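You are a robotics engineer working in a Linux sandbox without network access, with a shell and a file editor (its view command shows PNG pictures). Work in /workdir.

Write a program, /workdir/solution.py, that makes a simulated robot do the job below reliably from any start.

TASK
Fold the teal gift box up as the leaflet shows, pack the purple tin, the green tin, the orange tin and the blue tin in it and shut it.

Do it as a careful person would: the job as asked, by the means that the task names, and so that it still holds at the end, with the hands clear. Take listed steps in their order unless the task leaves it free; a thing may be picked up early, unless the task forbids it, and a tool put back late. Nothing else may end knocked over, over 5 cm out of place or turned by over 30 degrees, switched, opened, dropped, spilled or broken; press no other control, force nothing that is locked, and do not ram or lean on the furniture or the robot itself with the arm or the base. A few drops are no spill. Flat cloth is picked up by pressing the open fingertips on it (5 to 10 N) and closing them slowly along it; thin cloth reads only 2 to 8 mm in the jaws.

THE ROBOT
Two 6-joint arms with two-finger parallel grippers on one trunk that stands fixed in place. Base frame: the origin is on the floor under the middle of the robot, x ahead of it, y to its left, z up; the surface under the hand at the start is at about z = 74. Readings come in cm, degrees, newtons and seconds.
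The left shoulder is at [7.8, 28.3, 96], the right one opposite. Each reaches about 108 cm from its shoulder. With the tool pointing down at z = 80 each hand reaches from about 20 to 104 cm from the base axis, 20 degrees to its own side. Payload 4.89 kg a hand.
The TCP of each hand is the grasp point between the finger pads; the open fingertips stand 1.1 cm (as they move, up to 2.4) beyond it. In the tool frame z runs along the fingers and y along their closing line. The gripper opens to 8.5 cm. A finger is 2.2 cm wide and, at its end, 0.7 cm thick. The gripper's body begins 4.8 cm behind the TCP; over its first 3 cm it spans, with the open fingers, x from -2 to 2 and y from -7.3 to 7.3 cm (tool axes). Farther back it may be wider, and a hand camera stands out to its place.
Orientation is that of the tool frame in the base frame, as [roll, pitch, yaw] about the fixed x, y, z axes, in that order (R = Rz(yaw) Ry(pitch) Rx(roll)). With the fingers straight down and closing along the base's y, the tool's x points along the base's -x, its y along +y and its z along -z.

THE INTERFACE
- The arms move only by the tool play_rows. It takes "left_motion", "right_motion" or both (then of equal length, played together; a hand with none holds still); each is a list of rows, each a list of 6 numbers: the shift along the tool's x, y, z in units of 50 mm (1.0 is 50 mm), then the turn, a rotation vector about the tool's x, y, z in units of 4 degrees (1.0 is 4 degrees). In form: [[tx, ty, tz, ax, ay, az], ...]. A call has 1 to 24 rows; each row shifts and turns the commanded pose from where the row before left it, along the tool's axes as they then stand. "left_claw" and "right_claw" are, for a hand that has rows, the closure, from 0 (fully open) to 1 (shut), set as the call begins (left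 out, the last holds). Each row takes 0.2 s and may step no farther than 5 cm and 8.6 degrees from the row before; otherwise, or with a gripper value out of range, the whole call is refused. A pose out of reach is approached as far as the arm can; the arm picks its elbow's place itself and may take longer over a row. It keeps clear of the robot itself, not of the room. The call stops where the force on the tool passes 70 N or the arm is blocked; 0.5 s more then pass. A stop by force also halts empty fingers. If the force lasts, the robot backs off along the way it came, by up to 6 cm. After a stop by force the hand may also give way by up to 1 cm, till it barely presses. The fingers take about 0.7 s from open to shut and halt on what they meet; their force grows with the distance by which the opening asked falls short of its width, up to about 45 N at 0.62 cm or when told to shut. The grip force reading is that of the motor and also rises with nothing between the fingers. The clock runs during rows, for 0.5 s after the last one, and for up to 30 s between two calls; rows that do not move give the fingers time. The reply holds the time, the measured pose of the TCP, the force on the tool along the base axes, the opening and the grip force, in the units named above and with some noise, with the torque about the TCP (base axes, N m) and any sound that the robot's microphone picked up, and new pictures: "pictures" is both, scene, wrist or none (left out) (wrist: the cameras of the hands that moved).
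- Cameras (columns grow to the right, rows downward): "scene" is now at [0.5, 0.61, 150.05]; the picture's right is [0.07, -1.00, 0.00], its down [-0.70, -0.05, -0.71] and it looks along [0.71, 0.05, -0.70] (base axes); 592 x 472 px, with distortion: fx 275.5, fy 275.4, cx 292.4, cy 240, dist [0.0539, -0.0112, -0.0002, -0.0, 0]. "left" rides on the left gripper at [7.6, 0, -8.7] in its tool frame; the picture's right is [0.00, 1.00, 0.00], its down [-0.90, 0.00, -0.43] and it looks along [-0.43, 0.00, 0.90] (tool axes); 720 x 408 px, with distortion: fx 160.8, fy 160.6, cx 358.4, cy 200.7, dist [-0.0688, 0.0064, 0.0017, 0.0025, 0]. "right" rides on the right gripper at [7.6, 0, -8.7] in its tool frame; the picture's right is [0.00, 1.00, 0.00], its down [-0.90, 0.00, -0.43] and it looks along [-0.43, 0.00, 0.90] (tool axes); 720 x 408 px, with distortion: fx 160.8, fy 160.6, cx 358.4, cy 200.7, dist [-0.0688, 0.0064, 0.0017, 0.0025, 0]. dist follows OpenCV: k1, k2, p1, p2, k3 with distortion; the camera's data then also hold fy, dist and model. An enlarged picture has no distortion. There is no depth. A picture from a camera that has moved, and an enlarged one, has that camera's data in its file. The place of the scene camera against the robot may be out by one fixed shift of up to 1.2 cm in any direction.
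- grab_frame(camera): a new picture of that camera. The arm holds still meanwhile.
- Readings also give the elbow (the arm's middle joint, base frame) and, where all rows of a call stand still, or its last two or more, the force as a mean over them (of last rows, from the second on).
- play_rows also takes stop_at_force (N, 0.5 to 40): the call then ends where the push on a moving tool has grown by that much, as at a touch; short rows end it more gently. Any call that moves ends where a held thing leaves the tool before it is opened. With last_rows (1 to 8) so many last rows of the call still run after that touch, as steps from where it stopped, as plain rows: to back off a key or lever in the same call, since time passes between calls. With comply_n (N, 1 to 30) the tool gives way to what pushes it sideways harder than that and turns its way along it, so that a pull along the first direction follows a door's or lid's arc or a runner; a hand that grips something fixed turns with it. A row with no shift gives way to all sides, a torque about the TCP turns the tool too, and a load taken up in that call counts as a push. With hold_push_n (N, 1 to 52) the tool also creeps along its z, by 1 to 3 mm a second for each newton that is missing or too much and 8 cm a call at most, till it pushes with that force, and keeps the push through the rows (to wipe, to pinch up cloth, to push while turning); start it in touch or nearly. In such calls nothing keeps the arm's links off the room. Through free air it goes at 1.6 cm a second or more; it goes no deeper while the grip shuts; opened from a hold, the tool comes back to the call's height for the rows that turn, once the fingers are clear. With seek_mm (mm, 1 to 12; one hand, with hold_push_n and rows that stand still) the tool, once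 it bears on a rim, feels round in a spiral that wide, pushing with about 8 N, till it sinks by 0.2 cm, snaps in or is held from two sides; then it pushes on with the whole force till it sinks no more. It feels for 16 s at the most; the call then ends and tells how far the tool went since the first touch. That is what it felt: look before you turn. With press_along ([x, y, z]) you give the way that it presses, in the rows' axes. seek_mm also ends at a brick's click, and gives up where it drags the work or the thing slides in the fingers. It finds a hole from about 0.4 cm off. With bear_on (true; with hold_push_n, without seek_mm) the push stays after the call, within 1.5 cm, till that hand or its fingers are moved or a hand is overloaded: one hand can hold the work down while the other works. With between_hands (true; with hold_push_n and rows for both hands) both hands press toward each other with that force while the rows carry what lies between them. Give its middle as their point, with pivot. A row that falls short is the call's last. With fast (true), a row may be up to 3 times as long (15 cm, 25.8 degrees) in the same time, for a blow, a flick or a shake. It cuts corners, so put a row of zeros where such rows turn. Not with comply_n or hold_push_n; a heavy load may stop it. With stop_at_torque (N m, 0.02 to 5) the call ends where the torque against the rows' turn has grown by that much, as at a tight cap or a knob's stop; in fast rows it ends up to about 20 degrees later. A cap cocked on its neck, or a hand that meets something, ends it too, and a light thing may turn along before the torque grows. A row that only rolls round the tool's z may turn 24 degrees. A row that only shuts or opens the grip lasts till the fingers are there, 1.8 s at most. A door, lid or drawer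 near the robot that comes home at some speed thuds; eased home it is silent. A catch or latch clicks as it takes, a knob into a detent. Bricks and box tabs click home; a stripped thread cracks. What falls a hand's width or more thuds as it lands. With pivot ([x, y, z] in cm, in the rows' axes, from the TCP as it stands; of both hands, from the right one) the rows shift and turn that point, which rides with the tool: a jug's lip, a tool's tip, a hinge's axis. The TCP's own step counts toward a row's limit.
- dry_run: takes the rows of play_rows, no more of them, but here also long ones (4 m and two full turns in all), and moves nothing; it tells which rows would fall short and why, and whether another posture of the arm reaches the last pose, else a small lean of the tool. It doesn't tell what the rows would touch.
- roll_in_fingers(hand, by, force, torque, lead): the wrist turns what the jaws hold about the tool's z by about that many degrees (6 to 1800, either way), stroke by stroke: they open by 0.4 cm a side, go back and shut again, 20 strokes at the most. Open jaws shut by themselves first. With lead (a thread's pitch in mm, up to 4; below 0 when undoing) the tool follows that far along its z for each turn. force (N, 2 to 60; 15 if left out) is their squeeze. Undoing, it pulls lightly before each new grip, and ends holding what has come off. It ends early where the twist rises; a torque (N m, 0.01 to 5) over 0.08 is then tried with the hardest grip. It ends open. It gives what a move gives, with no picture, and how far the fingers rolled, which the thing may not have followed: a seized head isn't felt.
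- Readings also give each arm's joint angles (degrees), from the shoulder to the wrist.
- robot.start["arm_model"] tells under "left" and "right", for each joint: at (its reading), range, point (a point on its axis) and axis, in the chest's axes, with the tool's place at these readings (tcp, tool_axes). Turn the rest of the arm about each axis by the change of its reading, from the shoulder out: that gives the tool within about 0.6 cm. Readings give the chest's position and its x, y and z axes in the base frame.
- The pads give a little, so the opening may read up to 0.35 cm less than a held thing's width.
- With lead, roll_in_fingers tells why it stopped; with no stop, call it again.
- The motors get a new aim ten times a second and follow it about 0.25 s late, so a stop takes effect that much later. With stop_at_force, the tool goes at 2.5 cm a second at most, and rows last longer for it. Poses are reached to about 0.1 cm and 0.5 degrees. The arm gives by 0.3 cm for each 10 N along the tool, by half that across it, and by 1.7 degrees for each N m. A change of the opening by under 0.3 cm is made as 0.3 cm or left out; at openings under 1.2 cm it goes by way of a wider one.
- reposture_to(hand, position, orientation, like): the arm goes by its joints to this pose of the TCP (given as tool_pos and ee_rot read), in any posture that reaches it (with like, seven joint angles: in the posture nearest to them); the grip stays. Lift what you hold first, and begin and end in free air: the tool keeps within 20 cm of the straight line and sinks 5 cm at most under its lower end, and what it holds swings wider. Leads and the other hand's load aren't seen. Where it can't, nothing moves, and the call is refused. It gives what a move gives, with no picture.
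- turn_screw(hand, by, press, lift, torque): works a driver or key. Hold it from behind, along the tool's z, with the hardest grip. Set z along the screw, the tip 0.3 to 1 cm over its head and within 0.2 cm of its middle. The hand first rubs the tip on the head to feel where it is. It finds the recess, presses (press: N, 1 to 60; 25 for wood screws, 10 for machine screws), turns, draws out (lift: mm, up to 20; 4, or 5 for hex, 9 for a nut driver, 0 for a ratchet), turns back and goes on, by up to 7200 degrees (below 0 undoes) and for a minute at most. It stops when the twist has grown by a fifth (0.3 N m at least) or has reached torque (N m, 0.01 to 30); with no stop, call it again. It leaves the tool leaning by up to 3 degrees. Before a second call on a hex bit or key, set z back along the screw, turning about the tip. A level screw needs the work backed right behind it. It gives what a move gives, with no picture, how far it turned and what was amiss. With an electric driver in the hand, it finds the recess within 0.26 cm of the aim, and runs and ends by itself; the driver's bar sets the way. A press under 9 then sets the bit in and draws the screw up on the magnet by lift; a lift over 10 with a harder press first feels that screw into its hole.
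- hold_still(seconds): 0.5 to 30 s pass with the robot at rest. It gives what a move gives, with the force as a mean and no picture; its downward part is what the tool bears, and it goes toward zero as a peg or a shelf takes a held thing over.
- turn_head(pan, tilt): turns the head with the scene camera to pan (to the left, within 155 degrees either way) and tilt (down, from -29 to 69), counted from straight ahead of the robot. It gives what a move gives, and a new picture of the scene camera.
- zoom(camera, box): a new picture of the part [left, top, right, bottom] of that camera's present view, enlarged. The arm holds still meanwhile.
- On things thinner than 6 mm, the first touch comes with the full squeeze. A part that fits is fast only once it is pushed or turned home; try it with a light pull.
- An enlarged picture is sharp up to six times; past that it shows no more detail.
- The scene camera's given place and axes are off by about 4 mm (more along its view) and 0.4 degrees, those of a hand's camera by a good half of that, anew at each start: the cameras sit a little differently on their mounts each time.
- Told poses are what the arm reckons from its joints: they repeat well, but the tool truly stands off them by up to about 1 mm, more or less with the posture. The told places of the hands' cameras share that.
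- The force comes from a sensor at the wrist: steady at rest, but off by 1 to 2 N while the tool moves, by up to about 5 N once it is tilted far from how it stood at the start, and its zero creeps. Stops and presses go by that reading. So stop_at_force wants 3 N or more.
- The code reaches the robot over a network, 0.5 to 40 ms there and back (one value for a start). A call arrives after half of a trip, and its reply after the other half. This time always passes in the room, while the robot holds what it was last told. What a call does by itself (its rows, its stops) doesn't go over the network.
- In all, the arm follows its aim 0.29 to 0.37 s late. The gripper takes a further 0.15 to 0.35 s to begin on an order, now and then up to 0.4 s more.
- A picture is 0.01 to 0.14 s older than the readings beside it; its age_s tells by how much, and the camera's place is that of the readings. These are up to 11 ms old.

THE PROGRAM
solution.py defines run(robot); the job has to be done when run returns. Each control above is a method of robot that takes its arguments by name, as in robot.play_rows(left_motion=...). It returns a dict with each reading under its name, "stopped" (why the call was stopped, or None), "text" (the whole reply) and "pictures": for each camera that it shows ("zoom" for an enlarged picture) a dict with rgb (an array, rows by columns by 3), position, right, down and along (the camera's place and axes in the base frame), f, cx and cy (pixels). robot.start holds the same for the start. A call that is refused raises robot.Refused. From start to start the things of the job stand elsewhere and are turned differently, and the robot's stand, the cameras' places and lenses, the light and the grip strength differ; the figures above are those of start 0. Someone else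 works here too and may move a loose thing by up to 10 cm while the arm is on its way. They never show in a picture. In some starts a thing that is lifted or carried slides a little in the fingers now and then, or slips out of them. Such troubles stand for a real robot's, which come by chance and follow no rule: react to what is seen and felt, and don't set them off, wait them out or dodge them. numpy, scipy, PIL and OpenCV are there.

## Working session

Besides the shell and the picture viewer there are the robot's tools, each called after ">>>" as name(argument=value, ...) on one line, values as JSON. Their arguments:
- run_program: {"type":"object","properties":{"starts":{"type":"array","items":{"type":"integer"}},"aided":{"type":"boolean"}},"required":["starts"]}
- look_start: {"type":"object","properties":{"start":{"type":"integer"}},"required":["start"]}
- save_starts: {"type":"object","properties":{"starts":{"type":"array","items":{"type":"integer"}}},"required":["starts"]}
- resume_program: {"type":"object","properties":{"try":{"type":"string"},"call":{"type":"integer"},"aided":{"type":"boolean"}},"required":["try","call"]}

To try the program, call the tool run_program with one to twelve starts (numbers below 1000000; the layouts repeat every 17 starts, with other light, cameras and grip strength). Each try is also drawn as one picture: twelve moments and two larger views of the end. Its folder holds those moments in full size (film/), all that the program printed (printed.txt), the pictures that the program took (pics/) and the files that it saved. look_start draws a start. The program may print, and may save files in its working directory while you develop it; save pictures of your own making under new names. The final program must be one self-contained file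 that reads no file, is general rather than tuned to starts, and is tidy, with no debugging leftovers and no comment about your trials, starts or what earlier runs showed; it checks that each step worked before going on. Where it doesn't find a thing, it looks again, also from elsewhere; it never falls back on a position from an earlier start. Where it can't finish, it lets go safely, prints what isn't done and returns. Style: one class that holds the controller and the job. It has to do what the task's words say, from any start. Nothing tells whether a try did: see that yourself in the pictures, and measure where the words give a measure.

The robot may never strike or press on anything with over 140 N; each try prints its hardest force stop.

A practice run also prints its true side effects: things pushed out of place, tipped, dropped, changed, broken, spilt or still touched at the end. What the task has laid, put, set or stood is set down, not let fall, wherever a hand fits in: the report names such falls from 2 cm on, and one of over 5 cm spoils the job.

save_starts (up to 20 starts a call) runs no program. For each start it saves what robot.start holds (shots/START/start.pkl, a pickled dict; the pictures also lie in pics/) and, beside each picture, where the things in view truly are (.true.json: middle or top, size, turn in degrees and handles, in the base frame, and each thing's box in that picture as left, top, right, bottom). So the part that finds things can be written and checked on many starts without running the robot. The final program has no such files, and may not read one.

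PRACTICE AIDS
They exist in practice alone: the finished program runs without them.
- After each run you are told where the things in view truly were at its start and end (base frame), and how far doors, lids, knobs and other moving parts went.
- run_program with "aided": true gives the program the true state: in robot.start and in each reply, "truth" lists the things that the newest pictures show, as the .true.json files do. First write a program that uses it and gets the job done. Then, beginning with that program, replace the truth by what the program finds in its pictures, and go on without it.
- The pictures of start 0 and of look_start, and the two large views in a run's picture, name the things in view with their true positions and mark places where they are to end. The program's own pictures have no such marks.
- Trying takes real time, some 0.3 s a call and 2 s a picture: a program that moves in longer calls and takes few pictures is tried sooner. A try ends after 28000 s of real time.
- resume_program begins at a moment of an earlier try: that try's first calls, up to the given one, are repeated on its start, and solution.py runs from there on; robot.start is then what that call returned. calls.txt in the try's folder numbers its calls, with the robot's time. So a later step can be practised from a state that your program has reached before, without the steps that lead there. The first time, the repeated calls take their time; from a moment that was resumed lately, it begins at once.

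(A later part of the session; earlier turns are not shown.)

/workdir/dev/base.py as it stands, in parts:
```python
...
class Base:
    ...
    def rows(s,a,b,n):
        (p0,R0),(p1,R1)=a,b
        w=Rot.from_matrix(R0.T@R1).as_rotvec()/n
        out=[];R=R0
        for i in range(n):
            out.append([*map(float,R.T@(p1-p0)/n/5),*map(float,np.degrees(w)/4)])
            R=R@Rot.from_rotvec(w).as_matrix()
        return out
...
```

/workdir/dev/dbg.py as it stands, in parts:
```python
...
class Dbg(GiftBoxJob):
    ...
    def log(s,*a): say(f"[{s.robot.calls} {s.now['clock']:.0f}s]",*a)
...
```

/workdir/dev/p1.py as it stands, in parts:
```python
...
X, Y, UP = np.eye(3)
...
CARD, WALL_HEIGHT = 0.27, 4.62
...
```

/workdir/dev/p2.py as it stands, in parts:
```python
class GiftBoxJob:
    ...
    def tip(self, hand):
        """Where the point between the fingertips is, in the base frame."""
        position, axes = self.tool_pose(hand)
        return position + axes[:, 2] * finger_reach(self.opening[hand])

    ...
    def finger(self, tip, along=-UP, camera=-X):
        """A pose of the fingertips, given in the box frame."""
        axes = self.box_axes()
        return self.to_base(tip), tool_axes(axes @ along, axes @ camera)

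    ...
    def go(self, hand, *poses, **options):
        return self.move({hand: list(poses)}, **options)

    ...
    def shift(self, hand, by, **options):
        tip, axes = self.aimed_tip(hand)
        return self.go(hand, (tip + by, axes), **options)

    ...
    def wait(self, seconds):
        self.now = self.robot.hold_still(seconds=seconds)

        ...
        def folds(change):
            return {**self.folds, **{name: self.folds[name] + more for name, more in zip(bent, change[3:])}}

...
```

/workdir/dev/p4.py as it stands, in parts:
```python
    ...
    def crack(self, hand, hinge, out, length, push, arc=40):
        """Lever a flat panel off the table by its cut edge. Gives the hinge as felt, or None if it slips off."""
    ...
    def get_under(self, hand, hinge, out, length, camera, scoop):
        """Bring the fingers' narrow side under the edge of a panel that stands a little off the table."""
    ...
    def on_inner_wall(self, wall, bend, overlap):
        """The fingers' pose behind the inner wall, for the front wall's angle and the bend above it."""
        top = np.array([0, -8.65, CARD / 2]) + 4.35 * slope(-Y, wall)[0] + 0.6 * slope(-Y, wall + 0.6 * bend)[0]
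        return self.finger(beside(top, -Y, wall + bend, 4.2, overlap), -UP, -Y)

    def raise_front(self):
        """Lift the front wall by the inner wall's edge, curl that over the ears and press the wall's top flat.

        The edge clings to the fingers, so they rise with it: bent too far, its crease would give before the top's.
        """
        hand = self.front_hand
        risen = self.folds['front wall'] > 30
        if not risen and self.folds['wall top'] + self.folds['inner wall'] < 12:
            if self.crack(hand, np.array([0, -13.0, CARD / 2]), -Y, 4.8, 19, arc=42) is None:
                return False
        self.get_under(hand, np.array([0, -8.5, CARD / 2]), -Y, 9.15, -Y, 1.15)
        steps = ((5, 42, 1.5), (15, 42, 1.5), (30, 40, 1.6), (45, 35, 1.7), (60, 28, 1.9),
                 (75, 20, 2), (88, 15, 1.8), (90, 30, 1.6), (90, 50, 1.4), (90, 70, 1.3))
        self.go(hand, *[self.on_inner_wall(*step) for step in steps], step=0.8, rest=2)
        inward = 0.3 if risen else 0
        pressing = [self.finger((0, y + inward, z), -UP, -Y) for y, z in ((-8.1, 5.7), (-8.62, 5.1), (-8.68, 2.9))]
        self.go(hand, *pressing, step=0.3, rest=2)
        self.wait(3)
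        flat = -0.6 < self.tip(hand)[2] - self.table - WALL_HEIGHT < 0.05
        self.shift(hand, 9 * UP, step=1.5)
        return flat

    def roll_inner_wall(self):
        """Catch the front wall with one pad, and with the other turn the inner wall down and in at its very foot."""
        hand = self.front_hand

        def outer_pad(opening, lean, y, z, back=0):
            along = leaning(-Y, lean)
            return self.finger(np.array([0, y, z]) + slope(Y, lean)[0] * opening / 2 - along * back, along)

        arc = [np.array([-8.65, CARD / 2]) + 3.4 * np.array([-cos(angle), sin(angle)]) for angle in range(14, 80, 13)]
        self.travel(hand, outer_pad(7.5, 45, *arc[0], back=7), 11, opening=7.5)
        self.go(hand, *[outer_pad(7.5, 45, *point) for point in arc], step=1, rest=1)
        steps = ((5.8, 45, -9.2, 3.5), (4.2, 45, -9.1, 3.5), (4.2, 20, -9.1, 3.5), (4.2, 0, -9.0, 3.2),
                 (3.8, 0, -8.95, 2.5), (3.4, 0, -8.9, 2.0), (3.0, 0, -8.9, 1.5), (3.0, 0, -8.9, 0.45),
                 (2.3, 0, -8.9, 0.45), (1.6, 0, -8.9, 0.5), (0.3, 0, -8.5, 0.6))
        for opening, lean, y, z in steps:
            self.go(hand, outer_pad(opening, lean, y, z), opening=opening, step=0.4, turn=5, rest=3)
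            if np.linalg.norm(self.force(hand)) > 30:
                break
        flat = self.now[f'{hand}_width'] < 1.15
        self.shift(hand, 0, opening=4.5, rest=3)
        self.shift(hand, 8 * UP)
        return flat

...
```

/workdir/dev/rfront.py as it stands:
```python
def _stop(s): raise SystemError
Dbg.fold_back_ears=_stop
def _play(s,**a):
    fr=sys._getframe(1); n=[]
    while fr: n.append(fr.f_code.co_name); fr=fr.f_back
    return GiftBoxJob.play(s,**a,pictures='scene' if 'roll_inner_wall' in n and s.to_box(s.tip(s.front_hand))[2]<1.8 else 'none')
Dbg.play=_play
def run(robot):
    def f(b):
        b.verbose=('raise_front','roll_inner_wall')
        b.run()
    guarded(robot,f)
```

```bash
cd /workdir/dev; python3 - <<'E'
s=open('p4.py').read()
old=s[s.index('    def raise_front(self):'):s.index('    def roll_inner_wall(self):')]
new='''    def raise_front(self):
        """Lift the front wall by the inner wall's edge, curl that over the ears and press the wall's top flat.

        The edge clings to the fingers, so they rise with it: bent too far, its crease would give before the top's.
        The ears prop up a top that leans over them, so the press ends by drawing it outward.
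        """
        hand = self.front_hand
        if self.folds['front wall'] < 30 and self.folds['wall top'] + self.folds['inner wall'] < 12:
            if self.crack(hand, np.array([0, -13.0, CARD / 2]), -Y, 4.8, 19, arc=42) is None:
                return False
        self.get_under(hand, np.array([0, -8.5, CARD / 2]), -Y, 9.15, -Y, 1.15)
        steps = ((5, 42, 1.5), (15, 42, 1.5), (30, 40, 1.6), (45, 35, 1.7), (60, 28, 1.9),
                 (75, 20, 2), (88, 15, 1.8), (90, 30, 1.6), (90, 50, 1.4), (90, 70, 1.3))
        self.go(hand, *[self.on_inner_wall(*step) for step in steps], step=0.8, rest=2)
        pressing = [self.finger((0, y, z), -UP, -Y) for y, z in ((-8.1, 5.7), (-8.62, 5.1), (-8.68, 2.9))]
        self.go(hand, *pressing, step=0.3, rest=2)
        self.go(hand, self.finger((0, -9.2, 2.9), -UP, -Y), step=0.1, rest=2)
        self.wait(3)
        flat = -0.6 < self.tip(hand)[2] - self.table - WALL_HEIGHT < 0.05
        self.shift(hand, 9 * UP, step=1.5)
        return flat

'''
s=s.replace(old,new)
open('p4.py','w').write(s)
E
cat > fstat.py <<'E'
import glob,re,sys
for r in sorted(sum([glob.glob(f'/workdir/runs/{p}_*') for p in sys.argv[1:]],[])):
    try: L=open(r+'/log.txt').read().split('\n')
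    except: continue
    st={'FW':0,'WT':0,'IW':0}; rows=[]
    for l in L:
        if re.search(r'\] [lr] tip|held 3',l):
            for k,v in re.findall(r'(FW|WT|IW)(-?\d+)',l): st[k]=int(v)
            m=re.search(r'tip \[([^\]]*)\] F \[([^\]]*)\] w([\d.]+)',l)
            if not m: continue
            t=[float(x) for x in m[1].split()]; F=[float(x) for x in m[2].split()]
            rows.append((t,F,dict(st),float(m[3])))
    out=[]; g=lambda s:f"{s['FW']}/{s['WT']}/{s['IW']}"
    for i,(t,F,s,w) in enumerate(rows):
        if 3<t[2]<4 and t[1]<-15 : out.append(f"crack {s['WT']}/{s['IW']}")
        if F[2]>22 and w<0.2 and t[2]>4: out.append((f"curl {g(rows[i-1][2])} " if rows[i-1][1][2]<22 else '')+f"press y{t[1]:.2f} z{t[2]:.2f} Fy{F[1]:.0f} {g(s)}")
        if 0.7<w<1.15: out.append(f"pinch {g(s)} open {g(rows[i+1][2])}")
    print(r.split('/')[-1][4:],' | '.join(out[:9]),[l.strip()[9:-2] for l in L if 'heard' in l][:3])
E
./mk.sh p1.py p2.py p3.py p4.py dbg.py rfront.py
```

```text
(no output)
```

>>> run_program(starts=[37,40,257,337,224,39,42,45,46,47], aided=true)

```text
start 37: the program ran to its end; ended at 319 s after 158 calls; force stops 0; side effects: wj box is still touched; picture: runs/128_start37/film.png
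truly, at the start (base frame, cm): teal gift box middle [71.8, -8.5, 74.1], turned -13.0 degrees; purple tin middle [61.8, -35.0, 75.1], turned 94.0 degrees; teal gift box inside top [71.8, -8.3, 74.3], turned -13.0 degrees; green tin middle [78.5, 32.1, 75.1], turned -63.0 degrees; orange tin middle [86.6, -34.6, 75.1], turned -85.0 degrees; blue tin middle [89.0, 24.0, 75.1], turned -32.0 degrees; teal gift box inner wall middle [68.1, -23.8, 74.1], turned to 0.0 degrees (shut 90.0, open 0.0); teal gift box wall top middle [68.7, -21.4, 74.1], turned to -0.0 degrees (shut 90.0, open 0.0); teal gift box left front ear middle [59.2, -16.8, 74.1], turned to -0.0 degrees (shut 90.0, open 0.0); teal gift box front wall middle [69.3, -19.0, 74.1], turned to -0.0 degrees (shut 90.0, open 0.0); teal gift box right front ear middle [79.2, -21.6, 74.1], turned to -0.0 degrees (shut 90.0, open 0.0); teal gift box left lid wing middle [67.7, 14.5, 74.1], turned to 0.0 degrees (shut 90.0, open 0.0); teal gift box left back ear middle [64.3, 4.4, 74.1], turned to 0.0 degrees (shut 90.0, open 0.0); teal gift box left side middle [61.8, -6.1, 74.1], turned to 0.0 degrees (shut 90.0, open 0.0); teal gift box lid middle [76.7, 12.1, 74.1], turned to 0.0 degrees (shut 90.0, open 0.0); teal gift box right side middle [81.8, -10.9, 74.1], turned to 0.0 degrees (shut 90.0, open 0.0)
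truly, at the end (base frame, cm): teal gift box middle [71.1, -6.9, 74.1], turned 0.0 degrees; purple tin middle [61.8, -35.0, 75.1], turned 94.0 degrees; teal gift box inside top [71.1, -6.8, 74.3], turned 0.0 degrees; green tin middle [84.5, 31.1, 75.1], turned -64.0 degrees; orange tin middle [86.6, -34.6, 75.1], turned -85.0 degrees; blue tin middle [89.0, 24.0, 75.1], turned -32.0 degrees; teal gift box back wall middle [71.2, 3.9, 74.2], turned to 0.7 degrees (shut 90.0, open 0.0); teal gift box left back ear middle [62.6, 3.8, 76.3], turned to -9.6 degrees (shut 90.0, open 0.0); teal gift box left side middle [62.9, -6.9, 76.3], turned to 89.1 degrees (shut 90.0, open 0.0); teal gift box right back ear middle [79.7, 3.8, 76.3], turned to -9.0 degrees (shut 90.0, open 0.0); teal gift box right side middle [79.3, -7.0, 76.3], turned to 89.1 degrees (shut 90.0, open 0.0); teal gift box inner wall middle [71.1, -14.9, 76.3], turned to 88.9 degrees (shut 90.0, open 0.0); teal gift box wall top middle [71.1, -15.3, 78.5], turned to 90.1 degrees (shut 90.0, open 0.0); teal gift box front wall middle [71.1, -15.6, 76.3], turned to 89.3 degrees (shut 90.0, open 0.0); teal gift box left front ear middle [65.6, -15.3, 76.3], turned to 89.5 degrees (shut 90.0, open 0.0); teal gift box right front ear middle [76.6, -15.3, 76.3], turned to 89.5 degrees (shut 90.0, open 0.0)
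truly, parts that move: teal gift box inner wall turns from 90 (shut) to 0 (open) degrees: 0 at the start, 0 to 109.2 on the way, 88.9 at the end; teal gift box wall top turns from 90 (shut) to 0 (open) degrees: -0 at the start, -0 to 97.8 on the way, 90.1 at the end; teal gift box left front ear turns from 90 (shut) to 0 (open) degrees: -0 at the start, -23.3 to 159.8 on the way, 89.5 at the end; teal gift box front wall turns from 90 (shut) to 0 (open) degrees: -0 at the start, -0.2 to 93 on the way, 89.3 at the end; teal gift box right front ear turns from 90 (shut) to 0 (open) degrees: -0 at the start, -22.7 to 160.1 on the way, 89.5 at the end; teal gift box left lid wing turns from 90 (shut) to 0 (open) degrees: 0 at the start, 0 to 0.1 on the way, 0.1 at the end; teal gift box left back ear turns from 90 (shut) to 0 (open) degrees: 0 at the start, -23.3 to 0.6 on the way, -9.6 at the end; teal gift box left side turns from 90 (shut) to 0 (open) degrees: 0 at the start, 0 to 144.3 on the way, 89.1 at the end
FAILED ['run:1513', 'attempt:1577', 'attempt:1495', '_stop:1628'] SystemError()
nS89 fS89 nFe90 fFe90 FW89 WT90 IW89 nBe-10 fBe-9

start 40: the program ran to its end; ended at 293 s after 139 calls; force stops 0; side effects: wj box is still touched; picture: runs/128_start40/film.png
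truly, at the start (base frame, cm): teal gift box middle [75.9, -8.5, 74.1], turned -12.0 degrees; purple tin middle [87.0, -31.4, 75.1], turned 160.0 degrees; teal gift box inside top [75.9, -8.3, 74.3], turned -12.0 degrees; green tin middle [78.2, 30.9, 75.1], turned -116.0 degrees; orange tin middle [81.7, -48.0, 75.1], turned 165.0 degrees; blue tin middle [89.3, 31.8, 75.1], turned -173.0 degrees; teal gift box left lid wing middle [71.2, 14.4, 74.1], turned to 0.0 degrees (shut 90.0, open 0.0); teal gift box lid flap middle [82.4, 21.8, 74.1], turned to 0.0 degrees (shut 90.0, open 0.0); teal gift box inner wall middle [72.5, -23.9, 74.1], turned to 0.0 degrees (shut 90.0, open 0.0); teal gift box wall top middle [73.1, -21.5, 74.1], turned to 0.0 degrees (shut 90.0, open 0.0); teal gift box front wall middle [73.6, -19.1, 74.1], turned to -0.0 degrees (shut 90.0, open 0.0); teal gift box lid middle [80.3, 12.2, 74.1], turned to 0.0 degrees (shut 90.0, open 0.0); teal gift box left front ear middle [63.5, -17.1, 74.1], turned to -0.0 degrees (shut 90.0, open 0.0); teal gift box right front ear middle [83.6, -21.4, 74.1], turned to -0.0 degrees (shut 90.0, open 0.0); teal gift box left back ear middle [68.1, 4.2, 74.1], turned to 0.0 degrees (shut 90.0, open 0.0); teal gift box right lid wing middle [89.5, 10.5, 74.1], turned to 0.0 degrees (shut 90.0, open 0.0)
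truly, at the end (base frame, cm): teal gift box middle [76.2, -6.9, 74.1], turned 0.0 degrees; purple tin middle [87.0, -31.4, 75.1], turned 160.0 degrees; teal gift box inside top [76.2, -6.7, 74.3], turned 0.0 degrees; green tin middle [77.6, 35.0, 75.1], turned -84.0 degrees; orange tin middle [81.7, -48.0, 75.1], turned 165.0 degrees; blue tin middle [89.3, 31.8, 75.1], turned -173.0 degrees; teal gift box back wall middle [76.2, 4.0, 74.2], turned to 0.6 degrees (shut 90.0, open 0.0); teal gift box left back ear middle [67.7, 3.9, 76.3], turned to -8.4 degrees (shut 90.0, open 0.0); teal gift box left side middle [68.0, -6.8, 76.3], turned to 89.2 degrees (shut 90.0, open 0.0); teal gift box right back ear middle [84.8, 3.8, 76.3], turned to -10.6 degrees (shut 90.0, open 0.0); teal gift box right side middle [84.4, -6.9, 76.3], turned to 89.2 degrees (shut 90.0, open 0.0); teal gift box inner wall middle [76.2, -14.8, 76.3], turned to 88.4 degrees (shut 90.0, open 0.0); teal gift box wall top middle [76.2, -15.2, 78.4], turned to 90.7 degrees (shut 90.0, open 0.0); teal gift box front wall middle [76.2, -15.5, 76.3], turned to 89.3 degrees (shut 90.0, open 0.0); teal gift box left front ear middle [70.7, -15.2, 76.3], turned to 89.5 degrees (shut 90.0, open 0.0); teal gift box right front ear middle [81.6, -15.2, 76.3], turned to 89.5 degrees (shut 90.0, open 0.0)
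truly, parts that move: teal gift box left lid wing turns from 90 (shut) to 0 (open) degrees: 0 at the start, 0 to 0.1 on the way, 0.1 at the end; teal gift box lid flap turns from 90 (shut) to 0 (open) degrees: 0 at the start, 0 to 0.1 on the way, 0.1 at the end; teal gift box inner wall turns from 90 (shut) to 0 (open) degrees: 0 at the start, 0 to 108.2 on the way, 88.4 at the end; teal gift box wall top turns from 90 (shut) to 0 (open) degrees: 0 at the start, 0 to 97.7 on the way, 90.7 at the end; teal gift box front wall turns from 90 (shut) to 0 (open) degrees: -0 at the start, -0.2 to 93.6 on the way, 89.3 at the end; teal gift box lid turns from 90 (shut) to 0 (open) degrees: 0 at the start, -0.6 to 0.1 on the way, -0.6 at the end; teal gift box left front ear turns from 90 (shut) to 0 (open) degrees: -0 at the start, -21.4 to 163 on the way, 89.5 at the end; teal gift box right front ear turns from 90 (shut) to 0 (open) degrees: -0 at the start, -25 to 160 on the way, 89.5 at the end
FAILED ['run:1513', 'attempt:1577', 'attempt:1495', '_stop:1628'] SystemError()
nS89 fS89 nFe90 fFe90 FW89 WT91 IW88 nBe-8 fBe-11

start 257: the program ran to its end; ended at 349 s after 176 calls; force stops 0; side effects: wj box is still touched; picture: runs/128_start257/film.png
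truly, at the start (base frame, cm): teal gift box middle [74.0, -7.3, 74.1], turned -22.0 degrees; purple tin middle [88.2, -24.9, 75.1], turned -138.0 degrees; teal gift box inside top [74.0, -7.1, 74.3], turned -22.0 degrees; green tin middle [65.0, 29.0, 75.1], turned 8.0 degrees; orange tin middle [77.4, -37.9, 75.1], turned -88.0 degrees; blue tin middle [74.0, 30.8, 75.1], turned 146.0 degrees; teal gift box inner wall middle [68.0, -21.9, 74.1], turned to 0.0 degrees (shut 90.0, open 0.0); teal gift box left front ear middle [60.3, -13.6, 74.1], turned to -0.0 degrees (shut 90.0, open 0.0); teal gift box left lid wing middle [73.4, 16.1, 74.1], turned to 0.0 degrees (shut 90.0, open 0.0); teal gift box wall top middle [68.9, -19.6, 74.1], turned to 0.0 degrees (shut 90.0, open 0.0); teal gift box front wall middle [69.9, -17.3, 74.1], turned to -0.0 degrees (shut 90.0, open 0.0); teal gift box lid flap middle [85.6, 21.4, 74.1], turned to 0.0 degrees (shut 90.0, open 0.0); teal gift box lid middle [81.9, 12.3, 74.1], turned to 0.0 degrees (shut 90.0, open 0.0); teal gift box left back ear middle [68.5, 6.6, 74.1], turned to 0.0 degrees (shut 90.0, open 0.0); teal gift box right front ear middle [79.3, -21.4, 74.1], turned to -0.0 degrees (shut 90.0, open 0.0); teal gift box left side middle [64.4, -3.4, 74.1], turned to 0.0 degrees (shut 90.0, open 0.0)
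truly, at the end (base frame, cm): teal gift box middle [71.5, -7.0, 74.1], turned -1.0 degrees; purple tin middle [88.2, -24.9, 75.1], turned -138.0 degrees; teal gift box inside top [71.5, -6.8, 74.3], turned -1.0 degrees; green tin middle [64.0, 34.9, 75.1], turned 13.0 degrees; orange tin middle [77.4, -37.9, 75.1], turned -88.0 degrees; blue tin middle [84.0, 31.2, 75.1], turned 162.0 degrees; teal gift box back wall middle [71.6, 3.8, 74.2], turned to 0.6 degrees (shut 90.0, open 0.0); teal gift box left back ear middle [63.4, 3.9, 76.3], turned to -0.4 degrees (shut 90.0, open 0.0); teal gift box right back ear middle [79.8, 3.7, 76.3], turned to -0.4 degrees (shut 90.0, open 0.0); teal gift box left side middle [63.3, -6.9, 76.3], turned to 89.1 degrees (shut 90.0, open 0.0); teal gift box right side middle [79.7, -7.1, 76.3], turned to 89.1 degrees (shut 90.0, open 0.0); teal gift box inner wall middle [71.4, -14.9, 76.3], turned to 88.8 degrees (shut 90.0, open 0.0); teal gift box wall top middle [71.4, -15.3, 78.5], turned to 90.3 degrees (shut 90.0, open 0.0); teal gift box front wall middle [71.4, -15.7, 76.3], turned to 89.3 degrees (shut 90.0, open 0.0); teal gift box left front ear middle [65.9, -15.3, 76.3], turned to 89.5 degrees (shut 90.0, open 0.0); teal gift box right front ear middle [76.9, -15.4, 76.3], turned to 89.5 degrees (shut 90.0, open 0.0)
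truly, parts that move: teal gift box inner wall turns from 90 (shut) to 0 (open) degrees: 0 at the start, 0 to 109 on the way, 88.8 at the end; teal gift box left front ear turns from 90 (shut) to 0 (open) degrees: -0 at the start, -12 to 161.8 on the way, 89.5 at the end; teal gift box left lid wing turns from 90 (shut) to 0 (open) degrees: 0 at the start, -0.1 to 0.1 on the way, 0.1 at the end; teal gift box wall top turns from 90 (shut) to 0 (open) degrees: 0 at the start, 0 to 97.8 on the way, 90.3 at the end; teal gift box front wall turns from 90 (shut) to 0 (open) degrees: -0 at the start, -0.2 to 94.7 on the way, 89.3 at the end; teal gift box lid flap turns from 90 (shut) to 0 (open) degrees: 0 at the start, 0 to 0.1 on the way, 0.1 at the end; teal gift box lid turns from 90 (shut) to 0 (open) degrees: 0 at the start, -0.5 to 0 on the way, -0.5 at the end; teal gift box left back ear turns from 90 (shut) to 0 (open) degrees: 0 at the start, -12 to 0.5 on the way, -0.4 at the end
FAILED ['run:1513', 'attempt:1577', 'attempt:1495', '_stop:1628'] SystemError()
nS89 fS89 nFe90 fFe90 FW89 WT90 IW89

start 337: the program ran to its end; ended at 264 s after 117 calls; force stops 0; side effects: wj box is still touched; picture: runs/128_start337/film.png
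truly, at the start (base frame, cm): teal gift box middle [75.7, 4.3, 74.1], turned 177.0 degrees; purple tin middle [92.6, -24.8, 75.1], turned -34.0 degrees; teal gift box inside top [75.7, 4.1, 74.3], turned 177.0 degrees; green tin middle [82.5, 43.5, 75.1], turned -1.0 degrees; orange tin middle [67.3, -34.9, 75.1], turned 80.0 degrees; blue tin middle [69.4, 31.8, 75.1], turned -151.0 degrees; teal gift box right front ear middle [66.0, 15.8, 74.1], turned to -0.0 degrees (shut 90.0, open 0.0); teal gift box inner wall middle [76.5, 20.1, 74.1], turned to 0.0 degrees (shut 90.0, open 0.0); teal gift box wall top middle [76.4, 17.6, 74.1], turned to -0.0 degrees (shut 90.0, open 0.0); teal gift box right lid wing middle [65.4, -16.6, 74.1], turned to 0.0 degrees (shut 90.0, open 0.0); teal gift box front wall middle [76.2, 15.1, 74.1], turned to -0.0 degrees (shut 90.0, open 0.0); teal gift box right back ear middle [64.9, -6.0, 74.1], turned to 0.0 degrees (shut 90.0, open 0.0); teal gift box right side middle [65.4, 4.8, 74.1], turned to 0.0 degrees (shut 90.0, open 0.0); teal gift box lid middle [74.7, -16.8, 74.1], turned to 0.0 degrees (shut 90.0, open 0.0); teal gift box back wall middle [75.2, -6.5, 74.1], turned to -0.0 degrees (shut 90.0, open 0.0); teal gift box lid flap middle [74.3, -26.6, 74.1], turned to 0.0 degrees (shut 90.0, open 0.0)
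truly, at the end (base frame, cm): teal gift box middle [70.8, 7.1, 74.1], turned -179.0 degrees; purple tin middle [92.6, -24.8, 75.1], turned -34.0 degrees; teal gift box inside top [70.8, 7.0, 74.3], turned -179.0 degrees; orange tin middle [67.3, -34.9, 75.1], turned 80.0 degrees; blue tin middle [69.4, 31.8, 75.1], turned -151.0 degrees; teal gift box back wall middle [71.0, -3.7, 74.2], turned to 0.6 degrees (shut 90.0, open 0.0); teal gift box right back ear middle [62.8, -3.7, 76.3], turned to -0.4 degrees (shut 90.0, open 0.0); teal gift box right side middle [62.6, 7.0, 76.3], turned to 89.1 degrees (shut 90.0, open 0.0); teal gift box left back ear middle [79.4, -3.5, 76.3], turned to -6.3 degrees (shut 90.0, open 0.0); teal gift box left side middle [79.0, 7.3, 76.3], turned to 89.1 degrees (shut 90.0, open 0.0); teal gift box inner wall middle [70.7, 15.1, 76.3], turned to 89.1 degrees (shut 90.0, open 0.0); teal gift box wall top middle [70.7, 15.5, 78.5], turned to 90.0 degrees (shut 90.0, open 0.0); teal gift box front wall middle [70.7, 15.8, 76.3], turned to 89.3 degrees (shut 90.0, open 0.0); teal gift box right front ear middle [65.2, 15.4, 76.3], turned to 89.5 degrees (shut 90.0, open 0.0); teal gift box left front ear middle [76.2, 15.6, 76.3], turned to 89.5 degrees (shut 90.0, open 0.0); teal gift box lid middle [71.1, -14.0, 74.2], turned to -0.6 degrees (shut 90.0, open 0.0)
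truly, parts that move: teal gift box right front ear turns from 90 (shut) to 0 (open) degrees: -0 at the start, -14.1 to 161.6 on the way, 89.5 at the end; teal gift box inner wall turns from 90 (shut) to 0 (open) degrees: 0 at the start, 0 to 109.2 on the way, 89.1 at the end; teal gift box wall top turns from 90 (shut) to 0 (open) degrees: -0 at the start, -0 to 97.9 on the way, 90 at the end; teal gift box right lid wing turns from 90 (shut) to 0 (open) degrees: 0 at the start, 0 to 0.1 on the way, 0.1 at the end; teal gift box front wall turns from 90 (shut) to 0 (open) degrees: -0 at the start, -0.2 to 95.1 on the way, 89.3 at the end; teal gift box right back ear turns from 90 (shut) to 0 (open) degrees: 0 at the start, -14 to 0.6 on the way, -0.4 at the end; teal gift box right side turns from 90 (shut) to 0 (open) degrees: 0 at the start, 0 to 141.1 on the way, 89.1 at the end; teal gift box lid turns from 90 (shut) to 0 (open) degrees: 0 at the start, -0.6 to 0.1 on the way, -0.6 at the end
FAILED ['run:1513', 'attempt:1577', 'attempt:1495', '_stop:1628'] SystemError()
nS89 fS89 nFe90 fFe90 FW89 WT90 IW89 fBe-6

start 224: the program ran to its end; ended at 257 s after 118 calls; force stops 0; side effects: wj box is still touched; picture: runs/128_start224/film.png
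truly, at the start (base frame, cm): teal gift box middle [71.8, -8.5, 74.1], turned -13.0 degrees; purple tin middle [61.8, -35.0, 75.1], turned 94.0 degrees; teal gift box inside top [71.8, -8.3, 74.3], turned -13.0 degrees; green tin middle [78.5, 32.1, 75.1], turned -63.0 degrees; orange tin middle [86.6, -34.6, 75.1], turned -85.0 degrees; blue tin middle [89.0, 24.0, 75.1], turned -32.0 degrees; teal gift box left lid wing middle [67.7, 14.5, 74.1], turned to 0.0 degrees (shut 90.0, open 0.0); teal gift box left back ear middle [64.3, 4.4, 74.1], turned to 0.0 degrees (shut 90.0, open 0.0); teal gift box inner wall middle [68.1, -23.8, 74.1], turned to 0.0 degrees (shut 90.0, open 0.0); teal gift box wall top middle [68.7, -21.4, 74.1], turned to -0.0 degrees (shut 90.0, open 0.0); teal gift box lid middle [76.7, 12.1, 74.1], turned to 0.0 degrees (shut 90.0, open 0.0); teal gift box lid flap middle [79.0, 21.7, 74.1], turned to 0.0 degrees (shut 90.0, open 0.0); teal gift box front wall middle [69.3, -19.0, 74.1], turned to -0.0 degrees (shut 90.0, open 0.0); teal gift box right front ear middle [79.3, -21.6, 74.1], turned to -0.0 degrees (shut 90.0, open 0.0); teal gift box back wall middle [74.3, 2.1, 74.1], turned to -0.0 degrees (shut 90.0, open 0.0); teal gift box left front ear middle [59.2, -16.8, 74.1], turned to -0.0 degrees (shut 90.0, open 0.0)
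truly, at the end (base frame, cm): teal gift box middle [71.5, -6.8, 74.1], turned 0.0 degrees; purple tin middle [61.8, -35.0, 75.1], turned 94.0 degrees; teal gift box inside top [71.5, -6.7, 74.3], turned 0.0 degrees; green tin middle [78.5, 32.1, 75.1], turned -63.0 degrees; orange tin middle [86.6, -34.6, 75.1], turned -85.0 degrees; blue tin middle [89.0, 24.0, 75.1], turned -32.0 degrees; teal gift box back wall middle [71.6, 4.0, 74.2], turned to 0.7 degrees (shut 90.0, open 0.0); teal gift box left back ear middle [63.4, 4.0, 76.3], turned to -0.6 degrees (shut 90.0, open 0.0); teal gift box left side middle [63.3, -6.8, 76.3], turned to 89.1 degrees (shut 90.0, open 0.0); teal gift box right back ear middle [80.2, 3.8, 76.3], turned to -8.7 degrees (shut 90.0, open 0.0); teal gift box right side middle [79.7, -6.9, 76.3], turned to 89.1 degrees (shut 90.0, open 0.0); teal gift box inner wall middle [71.5, -14.8, 76.3], turned to 89.4 degrees (shut 90.0, open 0.0); teal gift box wall top middle [71.5, -15.2, 78.5], turned to 89.7 degrees (shut 90.0, open 0.0); teal gift box front wall middle [71.5, -15.5, 76.3], turned to 89.3 degrees (shut 90.0, open 0.0); teal gift box left front ear middle [66.0, -15.1, 76.3], turned to 89.5 degrees (shut 90.0, open 0.0); teal gift box right front ear middle [76.9, -15.2, 76.3], turned to 89.5 degrees (shut 90.0, open 0.0)
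truly, parts that move: teal gift box left lid wing turns from 90 (shut) to 0 (open) degrees: 0 at the start, 0 to 0.1 on the way, 0.1 at the end; teal gift box left back ear turns from 90 (shut) to 0 (open) degrees: 0 at the start, -12.1 to 0.5 on the way, -0.6 at the end; teal gift box inner wall turns from 90 (shut) to 0 (open) degrees: 0 at the start, 0 to 109.1 on the way, 89.4 at the end; teal gift box wall top turns from 90 (shut) to 0 (open) degrees: -0 at the start, -0 to 97.8 on the way, 89.7 at the end; teal gift box lid turns from 90 (shut) to 0 (open) degrees: 0 at the start, -0.6 to 0.1 on the way, -0.6 at the end; teal gift box lid flap turns from 90 (shut) to 0 (open) degrees: 0 at the start, 0 to 0.1 on the way, 0.1 at the end; teal gift box front wall turns from 90 (shut) to 0 (open) degrees: -0 at the start, -0.2 to 94.8 on the way, 89.3 at the end; teal gift box right front ear turns from 90 (shut) to 0 (open) degrees: -0 at the start, -22.4 to 160.5 on the way, 89.5 at the end
FAILED ['run:1513', 'attempt:1577', 'attempt:1495', '_stop:1628'] SystemError()
nS89 fS89 nFe90 fFe90 FW89 WT90 IW89 fBe-9

start 39: the program ran to its end; ended at 384 s after 182 calls; force stops 0; side effects: wj box is still touched; picture: runs/128_start39/film.png
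truly, at the start (base frame, cm): teal gift box middle [70.0, -7.3, 74.1], turned 25.0 degrees; purple tin middle [94.1, -33.0, 75.1], turned -11.0 degrees; teal gift box inside top [69.9, -7.1, 74.3], turned 25.0 degrees; green tin middle [82.4, 14.8, 75.1], turned 61.0 degrees; orange tin middle [77.0, -38.0, 75.1], turned -150.0 degrees; blue tin middle [74.2, 25.6, 75.1], turned -112.0 degrees; teal gift box left front ear middle [65.3, -21.6, 74.1], turned to -0.0 degrees (shut 90.0, open 0.0); teal gift box left side middle [60.6, -11.6, 74.1], turned to 0.0 degrees (shut 90.0, open 0.0); teal gift box wall top middle [75.6, -19.4, 74.1], turned to -0.0 degrees (shut 90.0, open 0.0); teal gift box front wall middle [74.6, -17.1, 74.1], turned to -0.0 degrees (shut 90.0, open 0.0); teal gift box inner wall middle [76.6, -21.6, 74.1], turned to 0.0 degrees (shut 90.0, open 0.0); teal gift box left back ear middle [56.1, -1.9, 74.1], turned to 0.0 degrees (shut 90.0, open 0.0); teal gift box right front ear middle [84.0, -13.0, 74.1], turned to -0.0 degrees (shut 90.0, open 0.0); teal gift box back wall middle [65.4, 2.5, 74.1], turned to -0.0 degrees (shut 90.0, open 0.0); teal gift box right side middle [79.4, -2.9, 74.1], turned to 0.0 degrees (shut 90.0, open 0.0); teal gift box left lid wing middle [52.5, 8.2, 74.1], turned to 0.0 degrees (shut 90.0, open 0.0)
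truly, at the end (base frame, cm): teal gift box middle [71.1, -6.9, 74.1], turned 1.0 degrees; purple tin middle [94.1, -33.0, 75.1], turned -11.0 degrees; teal gift box inside top [71.1, -6.8, 74.3], turned 1.0 degrees; green tin middle [84.3, 31.1, 75.1], turned 72.0 degrees; orange tin middle [77.0, -38.0, 75.1], turned -150.0 degrees; blue tin middle [74.1, 35.0, 75.1], turned -105.0 degrees; teal gift box back wall middle [71.0, 3.9, 74.2], turned to 0.7 degrees (shut 90.0, open 0.0); teal gift box left side middle [62.9, -7.1, 76.3], turned to 89.1 degrees (shut 90.0, open 0.0); teal gift box left back ear middle [62.4, 3.7, 76.3], turned to -9.8 degrees (shut 90.0, open 0.0); teal gift box right side middle [79.3, -6.8, 76.3], turned to 89.1 degrees (shut 90.0, open 0.0); teal gift box right back ear middle [79.6, 3.9, 76.3], turned to -9.9 degrees (shut 90.0, open 0.0); teal gift box inner wall middle [71.2, -14.9, 76.3], turned to 88.8 degrees (shut 90.0, open 0.0); teal gift box wall top middle [71.2, -15.3, 78.5], turned to 90.3 degrees (shut 90.0, open 0.0); teal gift box front wall middle [71.2, -15.6, 76.3], turned to 89.3 degrees (shut 90.0, open 0.0); teal gift box left front ear middle [65.7, -15.4, 76.3], turned to 89.5 degrees (shut 90.0, open 0.0); teal gift box right front ear middle [76.7, -15.2, 76.3], turned to 89.5 degrees (shut 90.0, open 0.0)
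truly, parts that move: teal gift box left front ear turns from 90 (shut) to 0 (open) degrees: -0 at the start, -23.6 to 160.2 on the way, 89.5 at the end; teal gift box left side turns from 90 (shut) to 0 (open) degrees: 0 at the start, 0 to 144.4 on the way, 89.1 at the end; teal gift box wall top turns from 90 (shut) to 0 (open) degrees: -0 at the start, -0 to 97.9 on the way, 90.3 at the end; teal gift box front wall turns from 90 (shut) to 0 (open) degrees: -0 at the start, -0.2 to 93.5 on the way, 89.3 at the end; teal gift box inner wall turns from 90 (shut) to 0 (open) degrees: 0 at the start, 0 to 109.8 on the way, 88.8 at the end; teal gift box left back ear turns from 90 (shut) to 0 (open) degrees: 0 at the start, -23.6 to 0.6 on the way, -9.8 at the end; teal gift box right front ear turns from 90 (shut) to 0 (open) degrees: -0 at the start, -24 to 160.1 on the way, 89.5 at the end; teal gift box back wall turns from 90 (shut) to 0 (open) degrees: -0 at the start, -0 to 0.7 on the way, 0.7 at the end
FAILED ['run:1513', 'attempt:1577', 'attempt:1495', '_stop:1628'] SystemError()
nS89 fS89 nFe90 fFe90 FW89 WT90 IW89 nBe-10 fBe-10

start 42: the program ran to its end; ended at 352 s after 178 calls; force stops 0; side effects: wj box is still touched; picture: runs/128_start42/film.png
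truly, at the start (base frame, cm): teal gift box middle [79.2, -15.5, 74.1], turned 22.0 degrees; purple tin middle [68.1, -38.1, 75.1], turned -109.0 degrees; teal gift box inside top [79.1, -15.3, 74.3], turned 22.0 degrees; green tin middle [70.5, 23.7, 75.1], turned 29.0 degrees; orange tin middle [93.4, -38.6, 75.1], turned -25.0 degrees; blue tin middle [81.1, 29.6, 75.1], turned 25.0 degrees; teal gift box left front ear middle [73.7, -29.5, 74.1], turned to -0.0 degrees (shut 90.0, open 0.0); teal gift box left side middle [69.6, -19.2, 74.1], turned to 0.0 degrees (shut 90.0, open 0.0); teal gift box front wall middle [83.2, -25.5, 74.1], turned to -0.0 degrees (shut 90.0, open 0.0); teal gift box wall top middle [84.1, -27.8, 74.1], turned to 0.0 degrees (shut 90.0, open 0.0); teal gift box left back ear middle [65.7, -9.2, 74.1], turned to 0.0 degrees (shut 90.0, open 0.0); teal gift box inner wall middle [85.0, -30.1, 74.1], turned to 0.0 degrees (shut 90.0, open 0.0); teal gift box lid flap middle [67.8, 13.4, 74.1], turned to 0.0 degrees (shut 90.0, open 0.0); teal gift box back wall middle [75.2, -5.4, 74.1], turned to -0.0 degrees (shut 90.0, open 0.0); teal gift box left lid wing middle [62.6, 1.0, 74.1], turned to 0.0 degrees (shut 90.0, open 0.0); teal gift box right front ear middle [92.8, -21.9, 74.1], turned to -0.0 degrees (shut 90.0, open 0.0)
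truly, at the end (base frame, cm): teal gift box middle [71.2, -6.9, 74.1], turned 1.0 degrees; purple tin middle [68.1, -38.1, 75.1], turned -109.0 degrees; teal gift box inside top [71.2, -6.7, 74.3], turned 1.0 degrees; green tin middle [70.3, 34.9, 75.1], turned 38.0 degrees; orange tin middle [93.4, -38.6, 75.1], turned -25.0 degrees; blue tin middle [84.3, 31.1, 75.1], turned 26.0 degrees; teal gift box back wall middle [71.0, 4.0, 74.2], turned to 0.6 degrees (shut 90.0, open 0.0); teal gift box left back ear middle [62.8, 3.8, 76.3], turned to -0.5 degrees (shut 90.0, open 0.0); teal gift box left side middle [63.0, -7.0, 76.3], turned to 89.1 degrees (shut 90.0, open 0.0); teal gift box right back ear middle [79.5, 4.0, 76.3], turned to -7.7 degrees (shut 90.0, open 0.0); teal gift box right side middle [79.3, -6.8, 76.3], turned to 89.1 degrees (shut 90.0, open 0.0); teal gift box inner wall middle [71.3, -14.8, 76.3], turned to 90.0 degrees (shut 90.0, open 0.0); teal gift box wall top middle [71.3, -15.2, 78.5], turned to 89.0 degrees (shut 90.0, open 0.0); teal gift box front wall middle [71.3, -15.6, 76.3], turned to 89.3 degrees (shut 90.0, open 0.0); teal gift box left front ear middle [65.8, -15.3, 76.3], turned to 89.5 degrees (shut 90.0, open 0.0); teal gift box right front ear middle [76.7, -15.1, 76.3], turned to 89.5 degrees (shut 90.0, open 0.0)
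truly, parts that move: teal gift box left front ear turns from 90 (shut) to 0 (open) degrees: -0 at the start, -13.9 to 159.6 on the way, 89.5 at the end; teal gift box left side turns from 90 (shut) to 0 (open) degrees: 0 at the start, 0 to 141 on the way, 89.1 at the end; teal gift box front wall turns from 90 (shut) to 0 (open) degrees: -0 at the start, -0.1 to 93.2 on the way, 89.3 at the end; teal gift box wall top turns from 90 (shut) to 0 (open) degrees: 0 at the start, 0 to 95.5 on the way, 89 at the end; teal gift box left back ear turns from 90 (shut) to 0 (open) degrees: 0 at the start, -13.9 to 0.5 on the way, -0.5 at the end; teal gift box inner wall turns from 90 (shut) to 0 (open) degrees: 0 at the start, 0 to 108.1 on the way, 90 at the end; teal gift box lid flap turns from 90 (shut) to 0 (open) degrees: 0 at the start, 0 to 0.1 on the way, 0.1 at the end; teal gift box back wall turns from 90 (shut) to 0 (open) degrees: -0 at the start, -0.1 to 0.6 on the way, 0.6 at the end
FAILED ['run:1513', 'attempt:1577', 'attempt:1495', '_stop:1628'] SystemError()
nS89 fS89 nFe90 fFe90 FW89 WT89 IW90 fBe-8

start 45: the program ran to its end; ended at 309 s after 150 calls; force stops 0; side effects: wj box is still touched; picture: runs/128_start45/film.png
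truly, at the start (base frame, cm): teal gift box middle [78.5, -9.0, 74.1], turned 14.0 degrees; purple tin middle [81.8, -32.9, 75.1], turned 172.0 degrees; teal gift box inside top [78.4, -8.9, 74.3], turned 14.0 degrees; green tin middle [71.9, 29.6, 75.1], turned 26.0 degrees; orange tin middle [73.7, -35.8, 75.1], turned 120.0 degrees; blue tin middle [88.8, 32.5, 75.1], turned 161.0 degrees; teal gift box left front ear middle [71.2, -22.3, 74.1], turned to -0.0 degrees (shut 90.0, open 0.0); teal gift box left lid wing middle [64.1, 9.4, 74.1], turned to 0.0 degrees (shut 90.0, open 0.0); teal gift box left side middle [68.5, -11.6, 74.1], turned to 0.0 degrees (shut 90.0, open 0.0); teal gift box lid flap middle [70.7, 21.0, 74.1], turned to 0.0 degrees (shut 90.0, open 0.0); teal gift box lid middle [73.2, 11.4, 74.1], turned to 0.0 degrees (shut 90.0, open 0.0); teal gift box left back ear middle [65.8, -1.2, 74.1], turned to 0.0 degrees (shut 90.0, open 0.0); teal gift box front wall middle [81.2, -19.5, 74.1], turned to -0.0 degrees (shut 90.0, open 0.0); teal gift box wall top middle [81.8, -21.9, 74.1], turned to 0.0 degrees (shut 90.0, open 0.0); teal gift box inner wall middle [82.4, -24.3, 74.1], turned to 0.0 degrees (shut 90.0, open 0.0); teal gift box back wall middle [75.8, 1.5, 74.1], turned to -0.0 degrees (shut 90.0, open 0.0)
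truly, at the end (base frame, cm): teal gift box middle [76.0, -7.1, 74.1], turned 1.0 degrees; purple tin middle [81.8, -32.9, 75.1], turned 172.0 degrees; teal gift box inside top [76.0, -6.9, 74.3], turned 1.0 degrees; green tin middle [73.0, 35.0, 75.1], turned 47.0 degrees; orange tin middle [73.7, -35.8, 75.1], turned 120.0 degrees; blue tin middle [88.8, 32.5, 75.1], turned 161.0 degrees; teal gift box back wall middle [75.8, 3.7, 74.2], turned to 0.7 degrees (shut 90.0, open 0.0); teal gift box left back ear middle [67.3, 3.5, 76.3], turned to -7.7 degrees (shut 90.0, open 0.0); teal gift box right back ear middle [84.0, 3.8, 76.3], turned to -0.5 degrees (shut 90.0, open 0.0); teal gift box left side middle [67.8, -7.2, 76.3], turned to 89.0 degrees (shut 90.0, open 0.0); teal gift box right side middle [84.2, -7.0, 76.3], turned to 89.0 degrees (shut 90.0, open 0.0); teal gift box inner wall middle [76.1, -15.1, 76.4], turned to 90.8 degrees (shut 90.0, open 0.0); teal gift box wall top middle [76.1, -15.4, 78.5], turned to 88.2 degrees (shut 90.0, open 0.0); teal gift box front wall middle [76.1, -15.8, 76.3], turned to 89.3 degrees (shut 90.0, open 0.0); teal gift box left front ear middle [70.6, -15.5, 76.3], turned to 89.5 degrees (shut 90.0, open 0.0); teal gift box right front ear middle [81.6, -15.4, 76.3], turned to 89.5 degrees (shut 90.0, open 0.0)
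truly, parts that move: teal gift box left front ear turns from 90 (shut) to 0 (open) degrees: -0 at the start, -20.4 to 162.5 on the way, 89.5 at the end; teal gift box left lid wing turns from 90 (shut) to 0 (open) degrees: 0 at the start, 0 to 0.1 on the way, 0.1 at the end; teal gift box left side turns from 90 (shut) to 0 (open) degrees: 0 at the start, 0 to 143.3 on the way, 89 at the end; teal gift box lid flap turns from 90 (shut) to 0 (open) degrees: 0 at the start, 0 to 0.1 on the way, 0.1 at the end; teal gift box lid turns from 90 (shut) to 0 (open) degrees: 0 at the start, -0.7 to 0.1 on the way, -0.7 at the end; teal gift box left back ear turns from 90 (shut) to 0 (open) degrees: 0 at the start, -20.4 to 0.4 on the way, -7.7 at the end; teal gift box front wall turns from 90 (shut) to 0 (open) degrees: -0 at the start, -0.2 to 94.6 on the way, 89.3 at the end; teal gift box wall top turns from 90 (shut) to 0 (open) degrees: 0 at the start, 0 to 94.6 on the way, 88.2 at the end
FAILED ['run:1513', 'attempt:1577', 'attempt:1495', '_stop:1628'] SystemError()
nS89 fS89 nFe90 fFe90 FW89 WT88 IW91 nBe-8

start 46: the program ran to its end; ended at 382 s after 197 calls; force stops 0; side effects: wj box is still touched; picture: runs/128_start46/film.png
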